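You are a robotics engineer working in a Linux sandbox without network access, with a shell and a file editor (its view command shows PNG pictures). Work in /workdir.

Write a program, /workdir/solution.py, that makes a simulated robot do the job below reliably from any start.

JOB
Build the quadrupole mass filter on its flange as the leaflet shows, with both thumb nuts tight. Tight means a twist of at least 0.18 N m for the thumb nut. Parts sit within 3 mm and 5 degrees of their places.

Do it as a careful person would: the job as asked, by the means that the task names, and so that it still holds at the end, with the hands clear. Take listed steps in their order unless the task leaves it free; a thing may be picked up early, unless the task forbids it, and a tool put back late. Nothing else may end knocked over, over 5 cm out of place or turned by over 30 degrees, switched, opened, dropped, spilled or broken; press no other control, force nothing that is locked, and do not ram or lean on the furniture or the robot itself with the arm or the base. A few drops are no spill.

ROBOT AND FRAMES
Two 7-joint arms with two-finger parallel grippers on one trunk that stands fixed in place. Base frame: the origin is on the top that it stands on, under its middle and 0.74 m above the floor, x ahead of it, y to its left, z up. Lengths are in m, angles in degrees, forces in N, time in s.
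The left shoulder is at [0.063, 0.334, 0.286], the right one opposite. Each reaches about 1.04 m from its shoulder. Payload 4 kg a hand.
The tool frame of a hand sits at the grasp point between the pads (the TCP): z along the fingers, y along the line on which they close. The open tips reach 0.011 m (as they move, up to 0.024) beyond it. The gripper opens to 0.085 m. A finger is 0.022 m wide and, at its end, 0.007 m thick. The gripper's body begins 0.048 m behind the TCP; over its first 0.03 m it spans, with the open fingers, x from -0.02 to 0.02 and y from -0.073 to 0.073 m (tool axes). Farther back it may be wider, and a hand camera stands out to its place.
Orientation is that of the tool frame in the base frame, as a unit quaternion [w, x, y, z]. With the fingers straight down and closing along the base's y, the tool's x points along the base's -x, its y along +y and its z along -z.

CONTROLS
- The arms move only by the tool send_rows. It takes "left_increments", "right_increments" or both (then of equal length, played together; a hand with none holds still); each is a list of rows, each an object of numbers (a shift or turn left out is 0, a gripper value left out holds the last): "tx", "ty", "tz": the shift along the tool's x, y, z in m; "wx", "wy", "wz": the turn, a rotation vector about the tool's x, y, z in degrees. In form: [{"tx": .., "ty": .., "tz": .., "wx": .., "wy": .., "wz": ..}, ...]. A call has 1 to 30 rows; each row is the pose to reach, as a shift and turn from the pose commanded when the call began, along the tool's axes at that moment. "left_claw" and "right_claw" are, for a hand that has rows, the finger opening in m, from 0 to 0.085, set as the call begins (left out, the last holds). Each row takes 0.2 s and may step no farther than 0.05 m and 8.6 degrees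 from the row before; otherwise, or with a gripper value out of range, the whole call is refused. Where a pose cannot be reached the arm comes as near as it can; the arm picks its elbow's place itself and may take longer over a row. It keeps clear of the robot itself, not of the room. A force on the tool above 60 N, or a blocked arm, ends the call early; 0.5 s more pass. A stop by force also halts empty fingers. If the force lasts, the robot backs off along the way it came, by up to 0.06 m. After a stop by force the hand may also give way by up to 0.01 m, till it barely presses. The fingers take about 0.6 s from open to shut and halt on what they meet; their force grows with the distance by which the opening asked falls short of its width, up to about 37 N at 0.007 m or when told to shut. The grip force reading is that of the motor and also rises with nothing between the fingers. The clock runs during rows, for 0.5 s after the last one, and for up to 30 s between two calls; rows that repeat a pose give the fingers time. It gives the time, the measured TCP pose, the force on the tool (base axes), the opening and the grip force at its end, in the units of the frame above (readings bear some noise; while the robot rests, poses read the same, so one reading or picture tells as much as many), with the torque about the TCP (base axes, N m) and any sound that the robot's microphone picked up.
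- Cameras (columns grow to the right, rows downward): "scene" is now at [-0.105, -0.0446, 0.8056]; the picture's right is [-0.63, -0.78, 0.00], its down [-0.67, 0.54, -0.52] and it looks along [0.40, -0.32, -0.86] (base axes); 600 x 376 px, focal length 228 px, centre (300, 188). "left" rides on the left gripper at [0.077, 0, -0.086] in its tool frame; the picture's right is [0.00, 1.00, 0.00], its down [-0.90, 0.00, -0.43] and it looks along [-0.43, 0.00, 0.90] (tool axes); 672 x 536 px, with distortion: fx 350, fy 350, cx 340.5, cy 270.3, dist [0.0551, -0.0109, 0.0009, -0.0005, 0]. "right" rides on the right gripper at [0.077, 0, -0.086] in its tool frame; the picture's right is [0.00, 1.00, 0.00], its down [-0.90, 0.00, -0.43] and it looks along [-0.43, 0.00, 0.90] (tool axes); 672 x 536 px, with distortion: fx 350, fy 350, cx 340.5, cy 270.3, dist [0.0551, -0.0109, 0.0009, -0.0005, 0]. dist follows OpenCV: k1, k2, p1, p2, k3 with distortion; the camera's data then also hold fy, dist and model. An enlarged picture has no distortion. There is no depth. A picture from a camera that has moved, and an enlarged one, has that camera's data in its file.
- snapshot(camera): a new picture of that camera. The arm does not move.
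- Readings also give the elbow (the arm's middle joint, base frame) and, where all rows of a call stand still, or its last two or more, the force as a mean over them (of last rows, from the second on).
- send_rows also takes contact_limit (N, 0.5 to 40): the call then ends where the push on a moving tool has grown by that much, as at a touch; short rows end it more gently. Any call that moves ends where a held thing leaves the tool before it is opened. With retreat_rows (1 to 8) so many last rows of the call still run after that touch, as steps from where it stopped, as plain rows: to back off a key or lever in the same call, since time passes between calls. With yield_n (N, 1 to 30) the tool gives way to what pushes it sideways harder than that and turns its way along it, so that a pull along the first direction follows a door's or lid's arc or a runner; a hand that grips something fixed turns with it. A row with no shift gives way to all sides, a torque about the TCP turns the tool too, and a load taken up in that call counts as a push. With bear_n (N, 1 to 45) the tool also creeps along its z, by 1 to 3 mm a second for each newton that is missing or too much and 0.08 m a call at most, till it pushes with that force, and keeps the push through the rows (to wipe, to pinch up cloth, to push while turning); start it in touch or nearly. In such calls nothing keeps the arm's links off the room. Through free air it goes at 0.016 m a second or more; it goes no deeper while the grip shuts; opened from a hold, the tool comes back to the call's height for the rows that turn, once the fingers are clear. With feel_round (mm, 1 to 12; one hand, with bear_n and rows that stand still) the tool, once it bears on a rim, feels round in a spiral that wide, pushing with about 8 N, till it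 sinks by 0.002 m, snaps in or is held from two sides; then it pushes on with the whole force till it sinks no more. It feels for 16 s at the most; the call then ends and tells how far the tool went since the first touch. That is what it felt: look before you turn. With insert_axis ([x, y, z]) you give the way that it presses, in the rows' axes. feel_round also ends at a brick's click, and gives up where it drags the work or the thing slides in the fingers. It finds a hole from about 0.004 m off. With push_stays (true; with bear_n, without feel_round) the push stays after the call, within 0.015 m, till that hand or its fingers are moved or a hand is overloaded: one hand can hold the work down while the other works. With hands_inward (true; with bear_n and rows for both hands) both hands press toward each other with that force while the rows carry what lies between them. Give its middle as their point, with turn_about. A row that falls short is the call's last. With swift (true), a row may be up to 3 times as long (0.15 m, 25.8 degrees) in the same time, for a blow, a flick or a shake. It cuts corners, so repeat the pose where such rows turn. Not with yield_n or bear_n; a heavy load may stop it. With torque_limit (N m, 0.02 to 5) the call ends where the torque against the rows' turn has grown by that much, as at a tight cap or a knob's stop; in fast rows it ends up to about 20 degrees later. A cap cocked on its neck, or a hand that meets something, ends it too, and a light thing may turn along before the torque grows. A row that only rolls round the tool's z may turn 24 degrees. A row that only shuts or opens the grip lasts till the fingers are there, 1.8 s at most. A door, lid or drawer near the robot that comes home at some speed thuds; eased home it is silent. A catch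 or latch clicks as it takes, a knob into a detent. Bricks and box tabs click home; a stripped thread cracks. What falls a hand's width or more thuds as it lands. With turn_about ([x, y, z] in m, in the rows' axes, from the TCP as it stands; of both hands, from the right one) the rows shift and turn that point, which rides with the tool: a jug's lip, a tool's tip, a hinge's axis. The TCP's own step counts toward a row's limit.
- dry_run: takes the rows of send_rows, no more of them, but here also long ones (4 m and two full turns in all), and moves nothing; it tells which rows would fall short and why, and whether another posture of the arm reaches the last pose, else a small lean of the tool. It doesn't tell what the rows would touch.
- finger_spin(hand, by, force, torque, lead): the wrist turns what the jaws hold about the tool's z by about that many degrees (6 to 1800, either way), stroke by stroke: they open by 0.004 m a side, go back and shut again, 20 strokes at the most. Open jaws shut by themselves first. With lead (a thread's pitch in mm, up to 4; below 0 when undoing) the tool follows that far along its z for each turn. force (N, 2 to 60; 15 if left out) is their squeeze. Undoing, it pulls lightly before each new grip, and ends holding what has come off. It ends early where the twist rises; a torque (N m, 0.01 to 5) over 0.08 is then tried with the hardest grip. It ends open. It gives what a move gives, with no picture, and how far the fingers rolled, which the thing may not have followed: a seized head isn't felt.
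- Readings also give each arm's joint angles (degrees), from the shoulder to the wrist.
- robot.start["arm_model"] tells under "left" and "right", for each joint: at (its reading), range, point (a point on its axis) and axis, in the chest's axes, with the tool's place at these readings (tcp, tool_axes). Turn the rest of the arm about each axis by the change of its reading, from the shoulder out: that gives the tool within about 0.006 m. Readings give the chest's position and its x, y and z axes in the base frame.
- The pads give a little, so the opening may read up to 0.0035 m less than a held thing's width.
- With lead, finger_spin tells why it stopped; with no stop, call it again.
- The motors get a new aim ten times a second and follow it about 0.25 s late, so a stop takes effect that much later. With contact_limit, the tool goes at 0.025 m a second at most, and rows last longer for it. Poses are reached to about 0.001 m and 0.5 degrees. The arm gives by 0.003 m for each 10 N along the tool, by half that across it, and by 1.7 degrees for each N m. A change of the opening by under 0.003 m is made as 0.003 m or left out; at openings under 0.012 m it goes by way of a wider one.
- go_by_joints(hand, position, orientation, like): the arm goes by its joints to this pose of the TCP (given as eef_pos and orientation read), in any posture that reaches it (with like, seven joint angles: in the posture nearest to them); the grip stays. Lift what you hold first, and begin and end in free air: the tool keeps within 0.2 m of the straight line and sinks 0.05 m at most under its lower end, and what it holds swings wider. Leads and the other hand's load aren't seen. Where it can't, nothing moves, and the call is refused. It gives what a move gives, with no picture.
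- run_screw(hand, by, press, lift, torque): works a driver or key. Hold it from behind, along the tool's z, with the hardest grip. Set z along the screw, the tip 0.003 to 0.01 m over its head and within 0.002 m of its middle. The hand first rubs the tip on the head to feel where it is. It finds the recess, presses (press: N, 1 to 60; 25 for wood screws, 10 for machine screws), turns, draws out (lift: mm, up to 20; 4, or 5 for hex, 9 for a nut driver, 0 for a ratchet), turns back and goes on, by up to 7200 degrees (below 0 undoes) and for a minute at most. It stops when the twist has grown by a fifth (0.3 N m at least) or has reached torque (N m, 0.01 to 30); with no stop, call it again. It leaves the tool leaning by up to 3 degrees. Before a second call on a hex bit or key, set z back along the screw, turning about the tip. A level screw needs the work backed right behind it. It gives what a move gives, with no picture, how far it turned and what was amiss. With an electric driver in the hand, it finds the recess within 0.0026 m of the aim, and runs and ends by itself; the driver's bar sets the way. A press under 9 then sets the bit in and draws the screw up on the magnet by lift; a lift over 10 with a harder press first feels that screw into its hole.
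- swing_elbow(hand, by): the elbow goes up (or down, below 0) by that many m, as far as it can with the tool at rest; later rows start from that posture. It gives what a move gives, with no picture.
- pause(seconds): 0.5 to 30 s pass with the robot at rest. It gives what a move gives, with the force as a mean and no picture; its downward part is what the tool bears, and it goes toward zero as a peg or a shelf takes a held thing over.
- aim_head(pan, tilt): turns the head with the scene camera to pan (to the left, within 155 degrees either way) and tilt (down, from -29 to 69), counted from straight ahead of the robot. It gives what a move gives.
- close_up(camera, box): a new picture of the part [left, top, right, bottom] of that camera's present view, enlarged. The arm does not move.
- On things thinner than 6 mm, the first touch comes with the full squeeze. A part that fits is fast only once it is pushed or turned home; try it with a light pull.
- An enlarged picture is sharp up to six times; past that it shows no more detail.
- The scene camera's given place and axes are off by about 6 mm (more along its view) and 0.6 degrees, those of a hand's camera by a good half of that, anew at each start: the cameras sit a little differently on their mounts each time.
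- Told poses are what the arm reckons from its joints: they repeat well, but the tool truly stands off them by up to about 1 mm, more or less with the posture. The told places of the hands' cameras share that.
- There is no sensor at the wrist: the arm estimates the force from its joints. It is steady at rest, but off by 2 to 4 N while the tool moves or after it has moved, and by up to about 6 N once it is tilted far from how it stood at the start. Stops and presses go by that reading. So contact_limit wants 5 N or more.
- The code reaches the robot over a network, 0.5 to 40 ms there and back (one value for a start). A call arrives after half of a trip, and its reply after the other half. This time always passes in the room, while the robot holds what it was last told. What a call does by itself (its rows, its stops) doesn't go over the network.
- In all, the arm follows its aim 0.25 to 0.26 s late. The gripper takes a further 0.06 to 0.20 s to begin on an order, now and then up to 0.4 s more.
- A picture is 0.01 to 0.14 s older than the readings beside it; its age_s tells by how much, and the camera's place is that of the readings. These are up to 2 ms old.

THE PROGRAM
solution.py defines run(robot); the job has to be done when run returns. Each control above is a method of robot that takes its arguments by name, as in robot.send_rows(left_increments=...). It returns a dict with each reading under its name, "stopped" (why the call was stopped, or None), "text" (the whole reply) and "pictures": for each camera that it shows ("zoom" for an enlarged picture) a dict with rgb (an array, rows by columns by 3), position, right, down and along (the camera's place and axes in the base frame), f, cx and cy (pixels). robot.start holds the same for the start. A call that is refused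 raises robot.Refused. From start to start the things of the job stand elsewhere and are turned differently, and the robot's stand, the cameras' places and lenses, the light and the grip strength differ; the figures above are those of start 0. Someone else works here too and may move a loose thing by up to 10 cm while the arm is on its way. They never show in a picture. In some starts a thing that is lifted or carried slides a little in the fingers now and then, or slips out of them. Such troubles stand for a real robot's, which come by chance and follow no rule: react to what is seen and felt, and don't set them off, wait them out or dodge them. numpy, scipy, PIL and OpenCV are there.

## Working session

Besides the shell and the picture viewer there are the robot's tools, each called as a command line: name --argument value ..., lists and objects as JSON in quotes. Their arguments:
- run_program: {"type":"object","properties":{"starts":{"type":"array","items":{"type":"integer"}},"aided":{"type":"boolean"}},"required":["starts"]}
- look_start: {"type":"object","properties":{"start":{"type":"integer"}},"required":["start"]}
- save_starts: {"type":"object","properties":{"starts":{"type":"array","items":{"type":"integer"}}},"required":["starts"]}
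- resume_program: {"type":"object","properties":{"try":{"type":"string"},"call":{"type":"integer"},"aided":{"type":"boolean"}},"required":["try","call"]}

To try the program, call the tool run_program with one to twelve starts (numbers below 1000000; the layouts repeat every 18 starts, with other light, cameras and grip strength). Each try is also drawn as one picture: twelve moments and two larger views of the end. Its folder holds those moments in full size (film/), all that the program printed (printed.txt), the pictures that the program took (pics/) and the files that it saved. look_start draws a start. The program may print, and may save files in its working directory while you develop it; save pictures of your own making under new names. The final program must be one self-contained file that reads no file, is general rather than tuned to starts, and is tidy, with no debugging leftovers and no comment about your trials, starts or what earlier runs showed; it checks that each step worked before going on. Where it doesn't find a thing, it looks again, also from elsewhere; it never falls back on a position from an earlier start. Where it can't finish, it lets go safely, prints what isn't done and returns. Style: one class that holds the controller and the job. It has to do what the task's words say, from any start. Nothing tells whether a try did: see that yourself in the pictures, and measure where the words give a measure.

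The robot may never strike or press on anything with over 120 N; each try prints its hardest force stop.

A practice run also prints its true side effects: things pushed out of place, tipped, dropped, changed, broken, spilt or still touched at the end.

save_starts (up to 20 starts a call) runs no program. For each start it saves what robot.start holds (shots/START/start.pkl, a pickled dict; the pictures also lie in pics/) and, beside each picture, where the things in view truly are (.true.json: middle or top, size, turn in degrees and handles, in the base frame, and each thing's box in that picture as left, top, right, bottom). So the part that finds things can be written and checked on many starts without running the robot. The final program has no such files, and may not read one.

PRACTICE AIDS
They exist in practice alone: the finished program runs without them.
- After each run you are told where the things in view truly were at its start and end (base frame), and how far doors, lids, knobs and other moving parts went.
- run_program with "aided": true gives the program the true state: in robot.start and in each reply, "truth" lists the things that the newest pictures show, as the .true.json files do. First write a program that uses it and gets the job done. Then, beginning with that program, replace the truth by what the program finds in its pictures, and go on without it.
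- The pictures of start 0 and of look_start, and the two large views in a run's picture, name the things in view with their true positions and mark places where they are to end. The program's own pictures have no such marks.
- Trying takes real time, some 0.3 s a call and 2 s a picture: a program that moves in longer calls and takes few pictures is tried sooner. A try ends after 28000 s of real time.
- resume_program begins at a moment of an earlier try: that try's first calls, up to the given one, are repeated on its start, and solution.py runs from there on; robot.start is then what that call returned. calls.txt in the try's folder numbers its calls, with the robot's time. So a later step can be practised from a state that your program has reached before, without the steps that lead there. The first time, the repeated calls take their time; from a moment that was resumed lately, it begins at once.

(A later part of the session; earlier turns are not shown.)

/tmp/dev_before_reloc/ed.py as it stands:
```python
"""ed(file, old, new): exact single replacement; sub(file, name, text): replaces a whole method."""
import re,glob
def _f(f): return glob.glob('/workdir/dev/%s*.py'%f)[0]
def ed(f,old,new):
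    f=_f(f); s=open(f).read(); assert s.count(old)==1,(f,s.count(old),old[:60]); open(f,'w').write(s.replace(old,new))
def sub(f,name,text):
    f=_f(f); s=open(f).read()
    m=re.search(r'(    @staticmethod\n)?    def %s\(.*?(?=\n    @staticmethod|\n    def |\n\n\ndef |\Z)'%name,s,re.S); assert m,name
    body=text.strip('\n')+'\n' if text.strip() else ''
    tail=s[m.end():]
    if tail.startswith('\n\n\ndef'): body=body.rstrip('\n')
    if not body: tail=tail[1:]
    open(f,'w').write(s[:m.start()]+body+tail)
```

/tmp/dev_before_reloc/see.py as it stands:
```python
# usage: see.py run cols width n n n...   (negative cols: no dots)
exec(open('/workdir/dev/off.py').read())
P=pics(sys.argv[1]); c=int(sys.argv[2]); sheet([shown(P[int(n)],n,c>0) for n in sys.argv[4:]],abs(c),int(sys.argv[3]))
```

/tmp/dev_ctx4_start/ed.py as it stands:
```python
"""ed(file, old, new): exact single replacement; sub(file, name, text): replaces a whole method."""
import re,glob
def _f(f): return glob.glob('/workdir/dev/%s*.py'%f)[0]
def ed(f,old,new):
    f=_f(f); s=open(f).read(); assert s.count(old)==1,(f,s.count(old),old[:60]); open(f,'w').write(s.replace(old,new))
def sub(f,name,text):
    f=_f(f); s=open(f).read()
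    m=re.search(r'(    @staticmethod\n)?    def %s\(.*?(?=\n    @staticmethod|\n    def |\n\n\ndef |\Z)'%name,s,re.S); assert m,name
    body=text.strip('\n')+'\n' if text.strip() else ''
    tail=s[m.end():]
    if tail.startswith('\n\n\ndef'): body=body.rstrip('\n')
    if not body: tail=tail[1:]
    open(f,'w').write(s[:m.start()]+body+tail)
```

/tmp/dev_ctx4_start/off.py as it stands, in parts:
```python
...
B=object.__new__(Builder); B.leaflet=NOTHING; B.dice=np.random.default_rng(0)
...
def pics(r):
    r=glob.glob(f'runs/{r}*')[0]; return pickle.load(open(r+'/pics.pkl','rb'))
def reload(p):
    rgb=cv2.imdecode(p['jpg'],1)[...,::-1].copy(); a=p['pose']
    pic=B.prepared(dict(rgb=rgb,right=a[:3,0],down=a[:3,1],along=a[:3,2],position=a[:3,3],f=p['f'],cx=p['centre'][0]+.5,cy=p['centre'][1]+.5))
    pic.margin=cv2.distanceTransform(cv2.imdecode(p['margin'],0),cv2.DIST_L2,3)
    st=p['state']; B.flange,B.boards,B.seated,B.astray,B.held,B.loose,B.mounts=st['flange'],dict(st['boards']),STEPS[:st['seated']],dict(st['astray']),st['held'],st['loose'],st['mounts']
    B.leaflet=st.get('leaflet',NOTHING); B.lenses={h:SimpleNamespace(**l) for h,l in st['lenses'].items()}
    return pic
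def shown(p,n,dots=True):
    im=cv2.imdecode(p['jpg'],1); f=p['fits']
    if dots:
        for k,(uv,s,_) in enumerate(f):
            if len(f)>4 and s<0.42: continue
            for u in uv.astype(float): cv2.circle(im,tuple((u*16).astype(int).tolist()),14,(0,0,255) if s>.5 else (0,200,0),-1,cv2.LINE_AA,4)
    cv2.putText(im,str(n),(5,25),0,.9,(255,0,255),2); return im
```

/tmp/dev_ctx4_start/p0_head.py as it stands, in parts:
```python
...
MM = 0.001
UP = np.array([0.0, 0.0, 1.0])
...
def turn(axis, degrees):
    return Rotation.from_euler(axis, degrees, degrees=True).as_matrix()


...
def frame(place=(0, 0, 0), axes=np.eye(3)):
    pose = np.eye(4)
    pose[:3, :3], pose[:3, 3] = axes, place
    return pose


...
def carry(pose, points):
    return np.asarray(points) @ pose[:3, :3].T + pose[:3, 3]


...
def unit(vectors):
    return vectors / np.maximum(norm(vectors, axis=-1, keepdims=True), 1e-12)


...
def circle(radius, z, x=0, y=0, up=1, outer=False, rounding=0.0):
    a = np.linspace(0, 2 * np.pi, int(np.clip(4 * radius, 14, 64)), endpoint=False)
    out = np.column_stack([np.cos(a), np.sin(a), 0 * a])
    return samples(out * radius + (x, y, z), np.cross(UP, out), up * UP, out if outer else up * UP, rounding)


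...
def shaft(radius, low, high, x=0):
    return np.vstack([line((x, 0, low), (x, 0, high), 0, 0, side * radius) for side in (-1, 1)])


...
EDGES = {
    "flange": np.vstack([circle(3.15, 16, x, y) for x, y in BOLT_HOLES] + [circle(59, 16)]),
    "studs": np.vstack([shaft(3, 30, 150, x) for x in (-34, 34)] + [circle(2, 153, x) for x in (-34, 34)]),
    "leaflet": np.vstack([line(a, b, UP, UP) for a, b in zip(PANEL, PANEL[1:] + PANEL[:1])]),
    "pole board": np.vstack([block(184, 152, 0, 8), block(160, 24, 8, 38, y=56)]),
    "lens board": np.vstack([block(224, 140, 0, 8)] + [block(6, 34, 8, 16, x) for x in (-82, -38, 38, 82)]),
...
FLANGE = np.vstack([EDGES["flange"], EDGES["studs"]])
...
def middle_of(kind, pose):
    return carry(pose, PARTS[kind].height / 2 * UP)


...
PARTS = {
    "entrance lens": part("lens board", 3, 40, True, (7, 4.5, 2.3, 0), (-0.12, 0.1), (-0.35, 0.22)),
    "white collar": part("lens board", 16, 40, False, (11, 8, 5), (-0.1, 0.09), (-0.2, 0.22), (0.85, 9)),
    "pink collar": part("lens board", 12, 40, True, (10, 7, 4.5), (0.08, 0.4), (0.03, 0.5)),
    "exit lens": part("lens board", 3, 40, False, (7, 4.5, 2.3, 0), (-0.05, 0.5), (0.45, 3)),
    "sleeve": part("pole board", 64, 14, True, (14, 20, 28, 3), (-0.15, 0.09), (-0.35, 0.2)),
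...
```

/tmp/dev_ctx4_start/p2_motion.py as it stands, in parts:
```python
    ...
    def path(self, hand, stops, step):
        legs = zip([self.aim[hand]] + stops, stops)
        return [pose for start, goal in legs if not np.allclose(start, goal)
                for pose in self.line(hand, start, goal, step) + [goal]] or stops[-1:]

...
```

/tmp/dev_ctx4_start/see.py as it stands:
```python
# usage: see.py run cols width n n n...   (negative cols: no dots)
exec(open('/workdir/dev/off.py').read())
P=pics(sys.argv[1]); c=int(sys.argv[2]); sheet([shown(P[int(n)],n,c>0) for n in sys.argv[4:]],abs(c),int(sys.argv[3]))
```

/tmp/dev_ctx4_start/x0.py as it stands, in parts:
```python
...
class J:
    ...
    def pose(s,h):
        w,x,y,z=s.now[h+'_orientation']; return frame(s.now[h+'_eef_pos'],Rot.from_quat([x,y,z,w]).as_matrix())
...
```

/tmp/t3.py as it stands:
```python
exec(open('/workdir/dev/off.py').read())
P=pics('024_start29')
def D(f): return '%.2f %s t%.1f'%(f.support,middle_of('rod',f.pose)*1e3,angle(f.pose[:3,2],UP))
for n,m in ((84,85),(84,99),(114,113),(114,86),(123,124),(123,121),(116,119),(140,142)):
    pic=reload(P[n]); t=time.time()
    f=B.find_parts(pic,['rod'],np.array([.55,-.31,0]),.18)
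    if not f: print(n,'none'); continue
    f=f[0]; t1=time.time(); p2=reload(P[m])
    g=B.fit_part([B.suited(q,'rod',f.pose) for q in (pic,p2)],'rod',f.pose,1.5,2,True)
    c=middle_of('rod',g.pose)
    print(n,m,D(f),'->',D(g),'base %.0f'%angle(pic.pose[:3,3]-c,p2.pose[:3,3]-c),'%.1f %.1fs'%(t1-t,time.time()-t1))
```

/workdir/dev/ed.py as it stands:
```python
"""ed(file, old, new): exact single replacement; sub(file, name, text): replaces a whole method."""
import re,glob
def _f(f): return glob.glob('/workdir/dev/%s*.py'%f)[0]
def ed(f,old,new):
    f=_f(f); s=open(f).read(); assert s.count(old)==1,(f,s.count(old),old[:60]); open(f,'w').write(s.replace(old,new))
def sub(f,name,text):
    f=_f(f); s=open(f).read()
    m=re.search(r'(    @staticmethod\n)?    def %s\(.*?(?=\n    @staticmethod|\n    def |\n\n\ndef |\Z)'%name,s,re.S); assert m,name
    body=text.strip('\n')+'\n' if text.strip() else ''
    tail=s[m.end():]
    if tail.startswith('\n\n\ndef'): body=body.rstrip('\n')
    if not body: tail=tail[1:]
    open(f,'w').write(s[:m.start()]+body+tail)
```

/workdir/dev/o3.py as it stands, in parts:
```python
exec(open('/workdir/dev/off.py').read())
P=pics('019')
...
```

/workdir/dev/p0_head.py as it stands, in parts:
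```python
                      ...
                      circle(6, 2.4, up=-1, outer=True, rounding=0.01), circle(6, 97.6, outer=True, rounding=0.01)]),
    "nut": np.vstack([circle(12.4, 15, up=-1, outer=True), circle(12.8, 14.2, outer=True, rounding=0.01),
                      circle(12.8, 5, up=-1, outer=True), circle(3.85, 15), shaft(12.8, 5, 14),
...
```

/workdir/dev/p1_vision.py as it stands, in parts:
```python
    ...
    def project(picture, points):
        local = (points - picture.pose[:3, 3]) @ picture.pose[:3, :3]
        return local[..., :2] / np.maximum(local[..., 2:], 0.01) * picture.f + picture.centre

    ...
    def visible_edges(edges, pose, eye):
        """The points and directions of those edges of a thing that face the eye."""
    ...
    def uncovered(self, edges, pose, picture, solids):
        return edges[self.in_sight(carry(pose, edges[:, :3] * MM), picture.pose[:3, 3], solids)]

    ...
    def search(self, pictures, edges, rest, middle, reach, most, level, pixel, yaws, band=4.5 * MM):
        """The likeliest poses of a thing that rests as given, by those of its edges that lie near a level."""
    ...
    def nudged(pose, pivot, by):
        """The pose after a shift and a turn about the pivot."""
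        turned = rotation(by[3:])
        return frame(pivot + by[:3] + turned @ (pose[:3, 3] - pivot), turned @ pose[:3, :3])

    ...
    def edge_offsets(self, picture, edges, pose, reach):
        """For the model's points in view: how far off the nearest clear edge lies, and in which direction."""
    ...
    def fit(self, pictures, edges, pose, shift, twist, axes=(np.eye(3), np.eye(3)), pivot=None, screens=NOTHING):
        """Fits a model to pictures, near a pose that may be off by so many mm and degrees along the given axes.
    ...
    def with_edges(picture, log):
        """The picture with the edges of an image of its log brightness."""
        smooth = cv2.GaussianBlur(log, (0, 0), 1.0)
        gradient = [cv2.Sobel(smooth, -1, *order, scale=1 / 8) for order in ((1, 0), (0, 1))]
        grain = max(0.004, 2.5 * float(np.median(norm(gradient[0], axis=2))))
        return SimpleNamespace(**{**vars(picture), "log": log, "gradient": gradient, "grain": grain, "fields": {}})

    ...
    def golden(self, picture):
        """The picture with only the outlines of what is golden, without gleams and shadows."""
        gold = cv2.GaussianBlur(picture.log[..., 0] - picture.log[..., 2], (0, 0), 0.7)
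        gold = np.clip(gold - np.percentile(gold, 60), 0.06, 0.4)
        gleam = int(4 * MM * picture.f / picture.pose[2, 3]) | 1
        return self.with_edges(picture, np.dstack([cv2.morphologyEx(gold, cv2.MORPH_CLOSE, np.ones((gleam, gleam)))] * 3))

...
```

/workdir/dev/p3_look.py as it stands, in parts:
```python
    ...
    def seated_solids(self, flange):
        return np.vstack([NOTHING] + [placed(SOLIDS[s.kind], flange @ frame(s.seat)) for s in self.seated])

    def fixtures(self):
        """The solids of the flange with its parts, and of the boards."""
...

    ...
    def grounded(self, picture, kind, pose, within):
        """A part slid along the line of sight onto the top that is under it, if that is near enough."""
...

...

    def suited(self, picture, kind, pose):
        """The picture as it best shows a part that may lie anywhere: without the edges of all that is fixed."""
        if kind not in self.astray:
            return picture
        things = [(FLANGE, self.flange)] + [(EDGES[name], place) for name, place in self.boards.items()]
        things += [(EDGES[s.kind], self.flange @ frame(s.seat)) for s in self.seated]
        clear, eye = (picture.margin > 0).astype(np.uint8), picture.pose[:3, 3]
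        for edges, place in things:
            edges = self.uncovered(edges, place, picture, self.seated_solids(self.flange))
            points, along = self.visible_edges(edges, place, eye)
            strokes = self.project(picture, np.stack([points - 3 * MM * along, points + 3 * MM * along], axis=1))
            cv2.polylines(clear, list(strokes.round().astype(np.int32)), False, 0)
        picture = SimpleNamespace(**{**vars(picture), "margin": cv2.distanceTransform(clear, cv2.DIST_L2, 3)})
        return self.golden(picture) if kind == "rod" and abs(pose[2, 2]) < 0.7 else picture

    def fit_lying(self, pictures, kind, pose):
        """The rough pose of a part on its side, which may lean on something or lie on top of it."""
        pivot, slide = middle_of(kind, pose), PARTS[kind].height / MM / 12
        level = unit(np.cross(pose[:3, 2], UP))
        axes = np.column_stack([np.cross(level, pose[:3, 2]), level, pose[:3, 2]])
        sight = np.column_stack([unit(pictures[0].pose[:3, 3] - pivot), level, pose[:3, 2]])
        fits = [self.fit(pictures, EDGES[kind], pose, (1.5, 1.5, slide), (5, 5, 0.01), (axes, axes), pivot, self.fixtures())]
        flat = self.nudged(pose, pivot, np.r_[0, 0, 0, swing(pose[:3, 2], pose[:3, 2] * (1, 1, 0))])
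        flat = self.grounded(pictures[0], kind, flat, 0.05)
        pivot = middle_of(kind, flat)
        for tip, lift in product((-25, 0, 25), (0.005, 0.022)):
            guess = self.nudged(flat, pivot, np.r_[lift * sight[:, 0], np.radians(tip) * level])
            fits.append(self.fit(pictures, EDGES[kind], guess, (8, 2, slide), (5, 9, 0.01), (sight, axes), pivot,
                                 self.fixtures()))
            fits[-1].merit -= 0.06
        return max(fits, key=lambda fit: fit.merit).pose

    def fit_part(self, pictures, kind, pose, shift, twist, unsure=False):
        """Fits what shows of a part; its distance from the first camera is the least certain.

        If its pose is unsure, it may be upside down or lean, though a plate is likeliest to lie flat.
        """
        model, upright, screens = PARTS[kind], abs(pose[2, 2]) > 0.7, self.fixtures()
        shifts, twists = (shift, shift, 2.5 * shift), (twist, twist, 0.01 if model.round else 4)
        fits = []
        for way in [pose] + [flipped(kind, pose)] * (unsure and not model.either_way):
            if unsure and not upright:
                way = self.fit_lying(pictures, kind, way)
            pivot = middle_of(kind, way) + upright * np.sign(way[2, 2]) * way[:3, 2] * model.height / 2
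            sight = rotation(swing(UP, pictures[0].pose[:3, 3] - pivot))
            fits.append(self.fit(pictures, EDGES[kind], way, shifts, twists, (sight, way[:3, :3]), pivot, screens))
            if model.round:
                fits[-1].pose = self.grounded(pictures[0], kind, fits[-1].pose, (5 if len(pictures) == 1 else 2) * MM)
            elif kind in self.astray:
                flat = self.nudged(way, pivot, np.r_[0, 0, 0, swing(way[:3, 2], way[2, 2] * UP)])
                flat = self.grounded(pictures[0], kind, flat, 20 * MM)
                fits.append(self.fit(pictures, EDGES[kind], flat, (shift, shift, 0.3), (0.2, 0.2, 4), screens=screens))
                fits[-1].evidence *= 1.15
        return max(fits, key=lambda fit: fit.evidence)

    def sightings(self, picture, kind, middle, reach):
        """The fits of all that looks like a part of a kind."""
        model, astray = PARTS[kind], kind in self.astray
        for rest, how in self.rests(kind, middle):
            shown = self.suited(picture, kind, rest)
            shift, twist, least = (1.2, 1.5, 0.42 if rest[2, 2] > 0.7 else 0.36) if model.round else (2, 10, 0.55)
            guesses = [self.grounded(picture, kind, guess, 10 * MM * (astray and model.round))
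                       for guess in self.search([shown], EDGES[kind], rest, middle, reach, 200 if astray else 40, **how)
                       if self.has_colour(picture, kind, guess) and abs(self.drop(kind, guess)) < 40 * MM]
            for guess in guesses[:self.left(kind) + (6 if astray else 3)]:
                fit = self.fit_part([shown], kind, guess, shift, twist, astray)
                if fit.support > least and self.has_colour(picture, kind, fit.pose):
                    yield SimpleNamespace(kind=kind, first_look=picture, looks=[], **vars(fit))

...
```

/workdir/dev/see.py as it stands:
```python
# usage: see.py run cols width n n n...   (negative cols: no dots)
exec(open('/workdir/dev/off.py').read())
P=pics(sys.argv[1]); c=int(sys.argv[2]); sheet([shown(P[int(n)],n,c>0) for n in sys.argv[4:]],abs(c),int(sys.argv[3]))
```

```bash
cd /workdir && cat > /tmp/t4.py <<'E'
exec(open('/workdir/dev/off.py').read())
P=pics('024_start29')
T=frame((.5757,-.3115,.006),turn('z',-1.3)@turn('y',90))@frame(-.05*UP)
def gold(picture,lo,hi,er):
    g = cv2.GaussianBlur(picture.log[..., 0] - picture.log[..., 2], (0, 0), 0.7)
    g = np.clip(g - np.percentile(g, 60), lo, hi)
    k = int(4 * MM * picture.f / picture.pose[2, 3]) | 1
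    g=cv2.morphologyEx(g, cv2.MORPH_CLOSE, np.ones((k,k)))
    if er: g=cv2.erode(g,cv2.getStructuringElement(cv2.MORPH_ELLIPSE,(3,3)))
    return B.with_edges(picture,np.dstack([g]*3))
for n in (84,85,86,87,88,101,113,114,116,119,123,140,142):
    pic=reload(P[n]); out=[]
    for a in ((.06,.4,0),(.06,.4,1),(.15,.6,0),(.2,.8,0)):
        g=gold(pic,*a)
        f=B.fit([g],EDGES['rod'],T,(1.5,1.5,.1),(.01,.01,2),pivot=middle_of('rod',T))
        s=B.edge_offsets(g,EDGES['rod'][:56],f.pose,1.2*MM)
        q=carry(inv(f.pose),s.points)*(1,1,0); sg=np.sign(np.sum((s.sideways@f.pose[:3,:3])*q,1))
        out.append('%.2f out %.2f'%(f.support,np.median(s.offset*sg)*1e3))
    print(n,'px %.2f'%(norm(pic.pose[:3,3]-T[:3,3])/pic.f*1e3),' | '.join(out))
E
python3 /tmp/t4.py
```

```text
84 px 0.55 0.62 out 0.29 | 0.67 out -0.13 | 0.62 out -0.21 | 0.43 out -0.63
85 px 0.27 0.70 out 0.07 | 0.53 out -0.18 | 0.53 out -0.16 | 0.37 out -0.37
86 px 0.22 0.58 out -0.05 | 0.47 out -0.16 | 0.49 out -0.16 | 0.43 out -0.23
87 px 0.26 0.49 out -0.06 | 0.40 out -0.22 | 0.36 out -0.32 | 0.35 out -0.30
88 px 0.30 0.50 out -0.01 | 0.47 out -0.15 | 0.46 out -0.16 | 0.42 out -0.29
101 px 0.20 0.46 out -0.16 | 0.32 out -0.30 | 0.35 out -0.18 | 0.35 out -0.25
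113 px 0.55 0.64 out 0.29 | 0.66 out -0.15 | 0.62 out -0.23 | 0.45 out -0.60
114 px 0.61 0.52 out 0.36 | 0.61 out -0.04 | 0.60 out -0.11 | 0.38 out -0.52
116 px 0.55 0.56 out 0.33 | 0.69 out -0.17 | 0.67 out -0.21 | 0.37 out -0.69
119 px 0.59 0.61 out 0.31 | 0.66 out -0.19 | 0.61 out -0.24 | 0.43 out -0.57
123 px 0.61 0.60 out 0.42 | 0.70 out -0.14 | 0.68 out -0.12 | 0.46 out -0.45
140 px 0.60 0.40 out 0.42 | 0.47 out -0.03 | 0.46 out -0.11 | 0.27 out -0.17
142 px 0.56 0.66 out 0.24 | 0.69 out -0.15 | 0.62 out -0.25 | 0.39 out -0.70
```

```bash
cd /workdir && cat > /tmp/e2.py <<'E'
import sys; sys.path.insert(0,'/workdir/dev')
from ed import *
ed('p0_head','''    "nut": np.vstack([circle(12.4''','''    "rod outline": np.vstack([shaft(6, 3, 97)] + [circle(4, z, up=up, outer=True, rounding=0.01)
                                                  for z, up in ((0, -1), (100, 1))]),
    "nut": np.vstack([circle(12.4''')
ed('p1','''0.06, 0.4)
        gleam = int(4 * MM * picture.f / picture.pose[2, 3]) | 1
        return self.with_edges(picture, np.dstack([cv2.morphologyEx(gold, cv2.MORPH_CLOSE, np.ones((gleam, gleam)))] * 3))''','''0.1, 0.5)
        gleam = int(4 * MM * picture.f / picture.pose[2, 3]) | 1
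        gold = cv2.morphologyEx(gold, cv2.MORPH_CLOSE, np.ones((gleam, gleam)))
        return self.with_edges(picture, np.dstack([gold] * 3))''')
sub('p3','suited','''
    def suited(self, picture, kind, pose):
        """The picture as it best shows a part in about that pose, with the model that goes with it.

        For a part that may lie anywhere, the edges of all that is fixed are struck out.
        """
        picture = SimpleNamespace(**vars(picture), model=EDGES[kind])
        if kind in self.astray:
            things = [(FLANGE, self.flange)] + [(EDGES[name], place) for name, place in self.boards.items()]
            things += [(EDGES[s.kind], self.flange @ frame(s.seat)) for s in self.seated]
            clear = (picture.margin > 0).astype(np.uint8)
            for edges, place in things:
                edges = self.uncovered(edges, place, picture, self.seated_solids(self.flange))
                points, along = self.visible_edges(edges, place, picture.pose[:3, 3])
                strokes = self.project(picture, np.stack([points - 3 * MM * along, points + 3 * MM * along], axis=1))
                cv2.polylines(clear, list(strokes.round().astype(np.int32)), False, 0)
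            picture.margin = cv2.distanceTransform(clear, cv2.DIST_L2, 3)
        if kind == "rod" and abs(pose[2, 2]) < 0.7:
            picture = self.golden(picture)
            picture.model = EDGES["rod outline"]
        return picture
''')
sub('p3','fit_lying','''
    def fit_lying(self, pictures, kind, pose):
        """The rough pose of a part on its side, which may lean on something or lie on top of it."""
        def fit(guess, shift, twist, ways):
            return self.fit(pictures, pictures[0].model, guess, (*shift, PARTS[kind].height / MM / 12), (5, twist, 0.01),
                            (ways, guess[:3, :3]), middle_of(kind, guess), self.fixtures())

        middle, way = middle_of(kind, pose), unit(pose[:3, 2] * (1, 1, 0))
        level, sight = np.cross(way, UP), unit(pictures[0].pose[:3, 3] - middle)
        flat = frame(middle, np.column_stack([np.cross(level, way), level, way])) @ frame(-PARTS[kind].height / 2 * UP)
        flat = self.grounded(pictures[0], kind, flat, 0.05)
        fits = [fit(flat, (0.5, 1.5), 0.5, flat[:3, :3])]
        fits[0].merit += 0.06
        for tip, lift in product((-25, 0, 25), (0.006, 0.022)):
            guess = self.nudged(flat, middle_of(kind, flat), np.r_[lift * sight, np.radians(tip) * level])
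            fits.append(fit(guess, (8, 2), 9, np.column_stack([sight, level, way])))
        return max(fits, key=lambda one: one.merit).pose
''')
ed('p3','self.fit(pictures, EDGES[kind], way, shifts, twists, (sight, way[:3, :3]), pivot, screens)','self.fit(pictures, edges, way, shifts, twists, (sight, way[:3, :3]), pivot, screens)')
ed('p3','self.fit(pictures, EDGES[kind], flat, (shift','self.fit(pictures, edges, flat, (shift')
ed('p3','model, upright, screens = PARTS[kind], abs(pose[2, 2]) > 0.7, self.fixtures()','model, edges, upright, screens = PARTS[kind], pictures[0].model, abs(pose[2, 2]) > 0.7, self.fixtures()')
ed('p3','self.search([shown], EDGES[kind], rest','self.search([shown], shown.model, rest')
E
python3 /tmp/e2.py; python3 /tmp/t3.py
```

```text
84 85 0.95 [ 575.52 -312.07    6.14] t90.2 -> 0.78 [ 575.68 -311.81    6.64] t89.3 base 3 3.0 0.9s
84 99 0.95 [ 575.52 -312.07    6.14] t90.2 -> 0.90 [ 575.72 -312.2     6.12] t90.1 base 2 3.2 0.9s
114 113 0.89 [ 558.75 -312.18   21.49] t108.4 -> 0.71 [ 575.46 -312.1     7.62] t91.9 base 22 5.4 0.9s
114 86 0.89 [ 558.73 -312.18   21.5 ] t108.4 -> 0.59 [ 581.94 -311.85    2.29] t78.2 base 68 5.3 0.9s
123 124 0.96 [ 557.48 -312.47   22.04] t109.1 -> 0.00 [ 567.18 -311.95    6.  ] t90.0 base 33 5.0 0.7s
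123 121 0.96 [ 557.43 -312.47   22.06] t109.1 -> 0.00 [ 567.15 -311.95    6.  ] t90.0 base 48 4.9 0.7s
116 119 0.98 [ 575.78 -312.07    6.01] t90.0 -> 0.91 [ 575.63 -311.98    6.7 ] t89.2 base 16 3.3 1.0s
140 142 0.66 [ 552.96 -310.7    25.98] t114.2 -> 0.51 [ 576.03 -312.19    6.02] t90.0 base 39 5.3 0.9s
```

```bash
cd /workdir && cat > /tmp/t5.py <<'E'
exec(open('/workdir/dev/off.py').read())
P=pics('024_start28')
for n in (142,166,172):
    pic=reload(P[n]); place=np.array({142:(.06,-.15,0),166:(.1035,-.123,0),172:(.06,-.32,0)}[n])
    for k in ('entrance lens','white collar'):
        print(n,k,['%s s%.2f e%.0f'%((middle_of(k,o.pose)*1e3).astype(int),o.support,o.evidence) for o in B.sightings(pic,k,place,.18)])
    T=frame((.165,-.235,.016),turn('z',-4)); 
    f=B.fit([pic],EDGES['white collar'],T,(2,2,2),(1,1,2)); 
    pts=np.array(list(product((-0.04, -0.022, 0.022, 0.04), (-0.013, 0.013), [.016])))
    at=B.project(pic,carry(f.pose,pts))[None].astype('f4'); print('  ',f.support,f.evidence,np.median(cv2.remap(pic.rgb,at,None,1)[0],0),pic.white)
E
python3 /tmp/t5.py; python3 dev/see.py 024_start28 -3 500 142 166 172
```

```text
142 entrance lens ['[ 166 -235   24] s0.67 e45']
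142 white collar []
   0.8920887842171573 103.61195366363387 [104.  109.5 107.5] 168.0
166 entrance lens ['[ 112 -122    9] s0.56 e34', '[ 165 -237   19] s0.68 e45']
166 white collar []
   0.7383394674870342 88.72748392321873 [93.5 98.  96.5] 155.0
172 entrance lens ['[ 168 -235   22] s0.64 e33']
172 white collar []
   0.9842967332309326 111.6784758083934 [84.  88.5 87. ] 159.0
```

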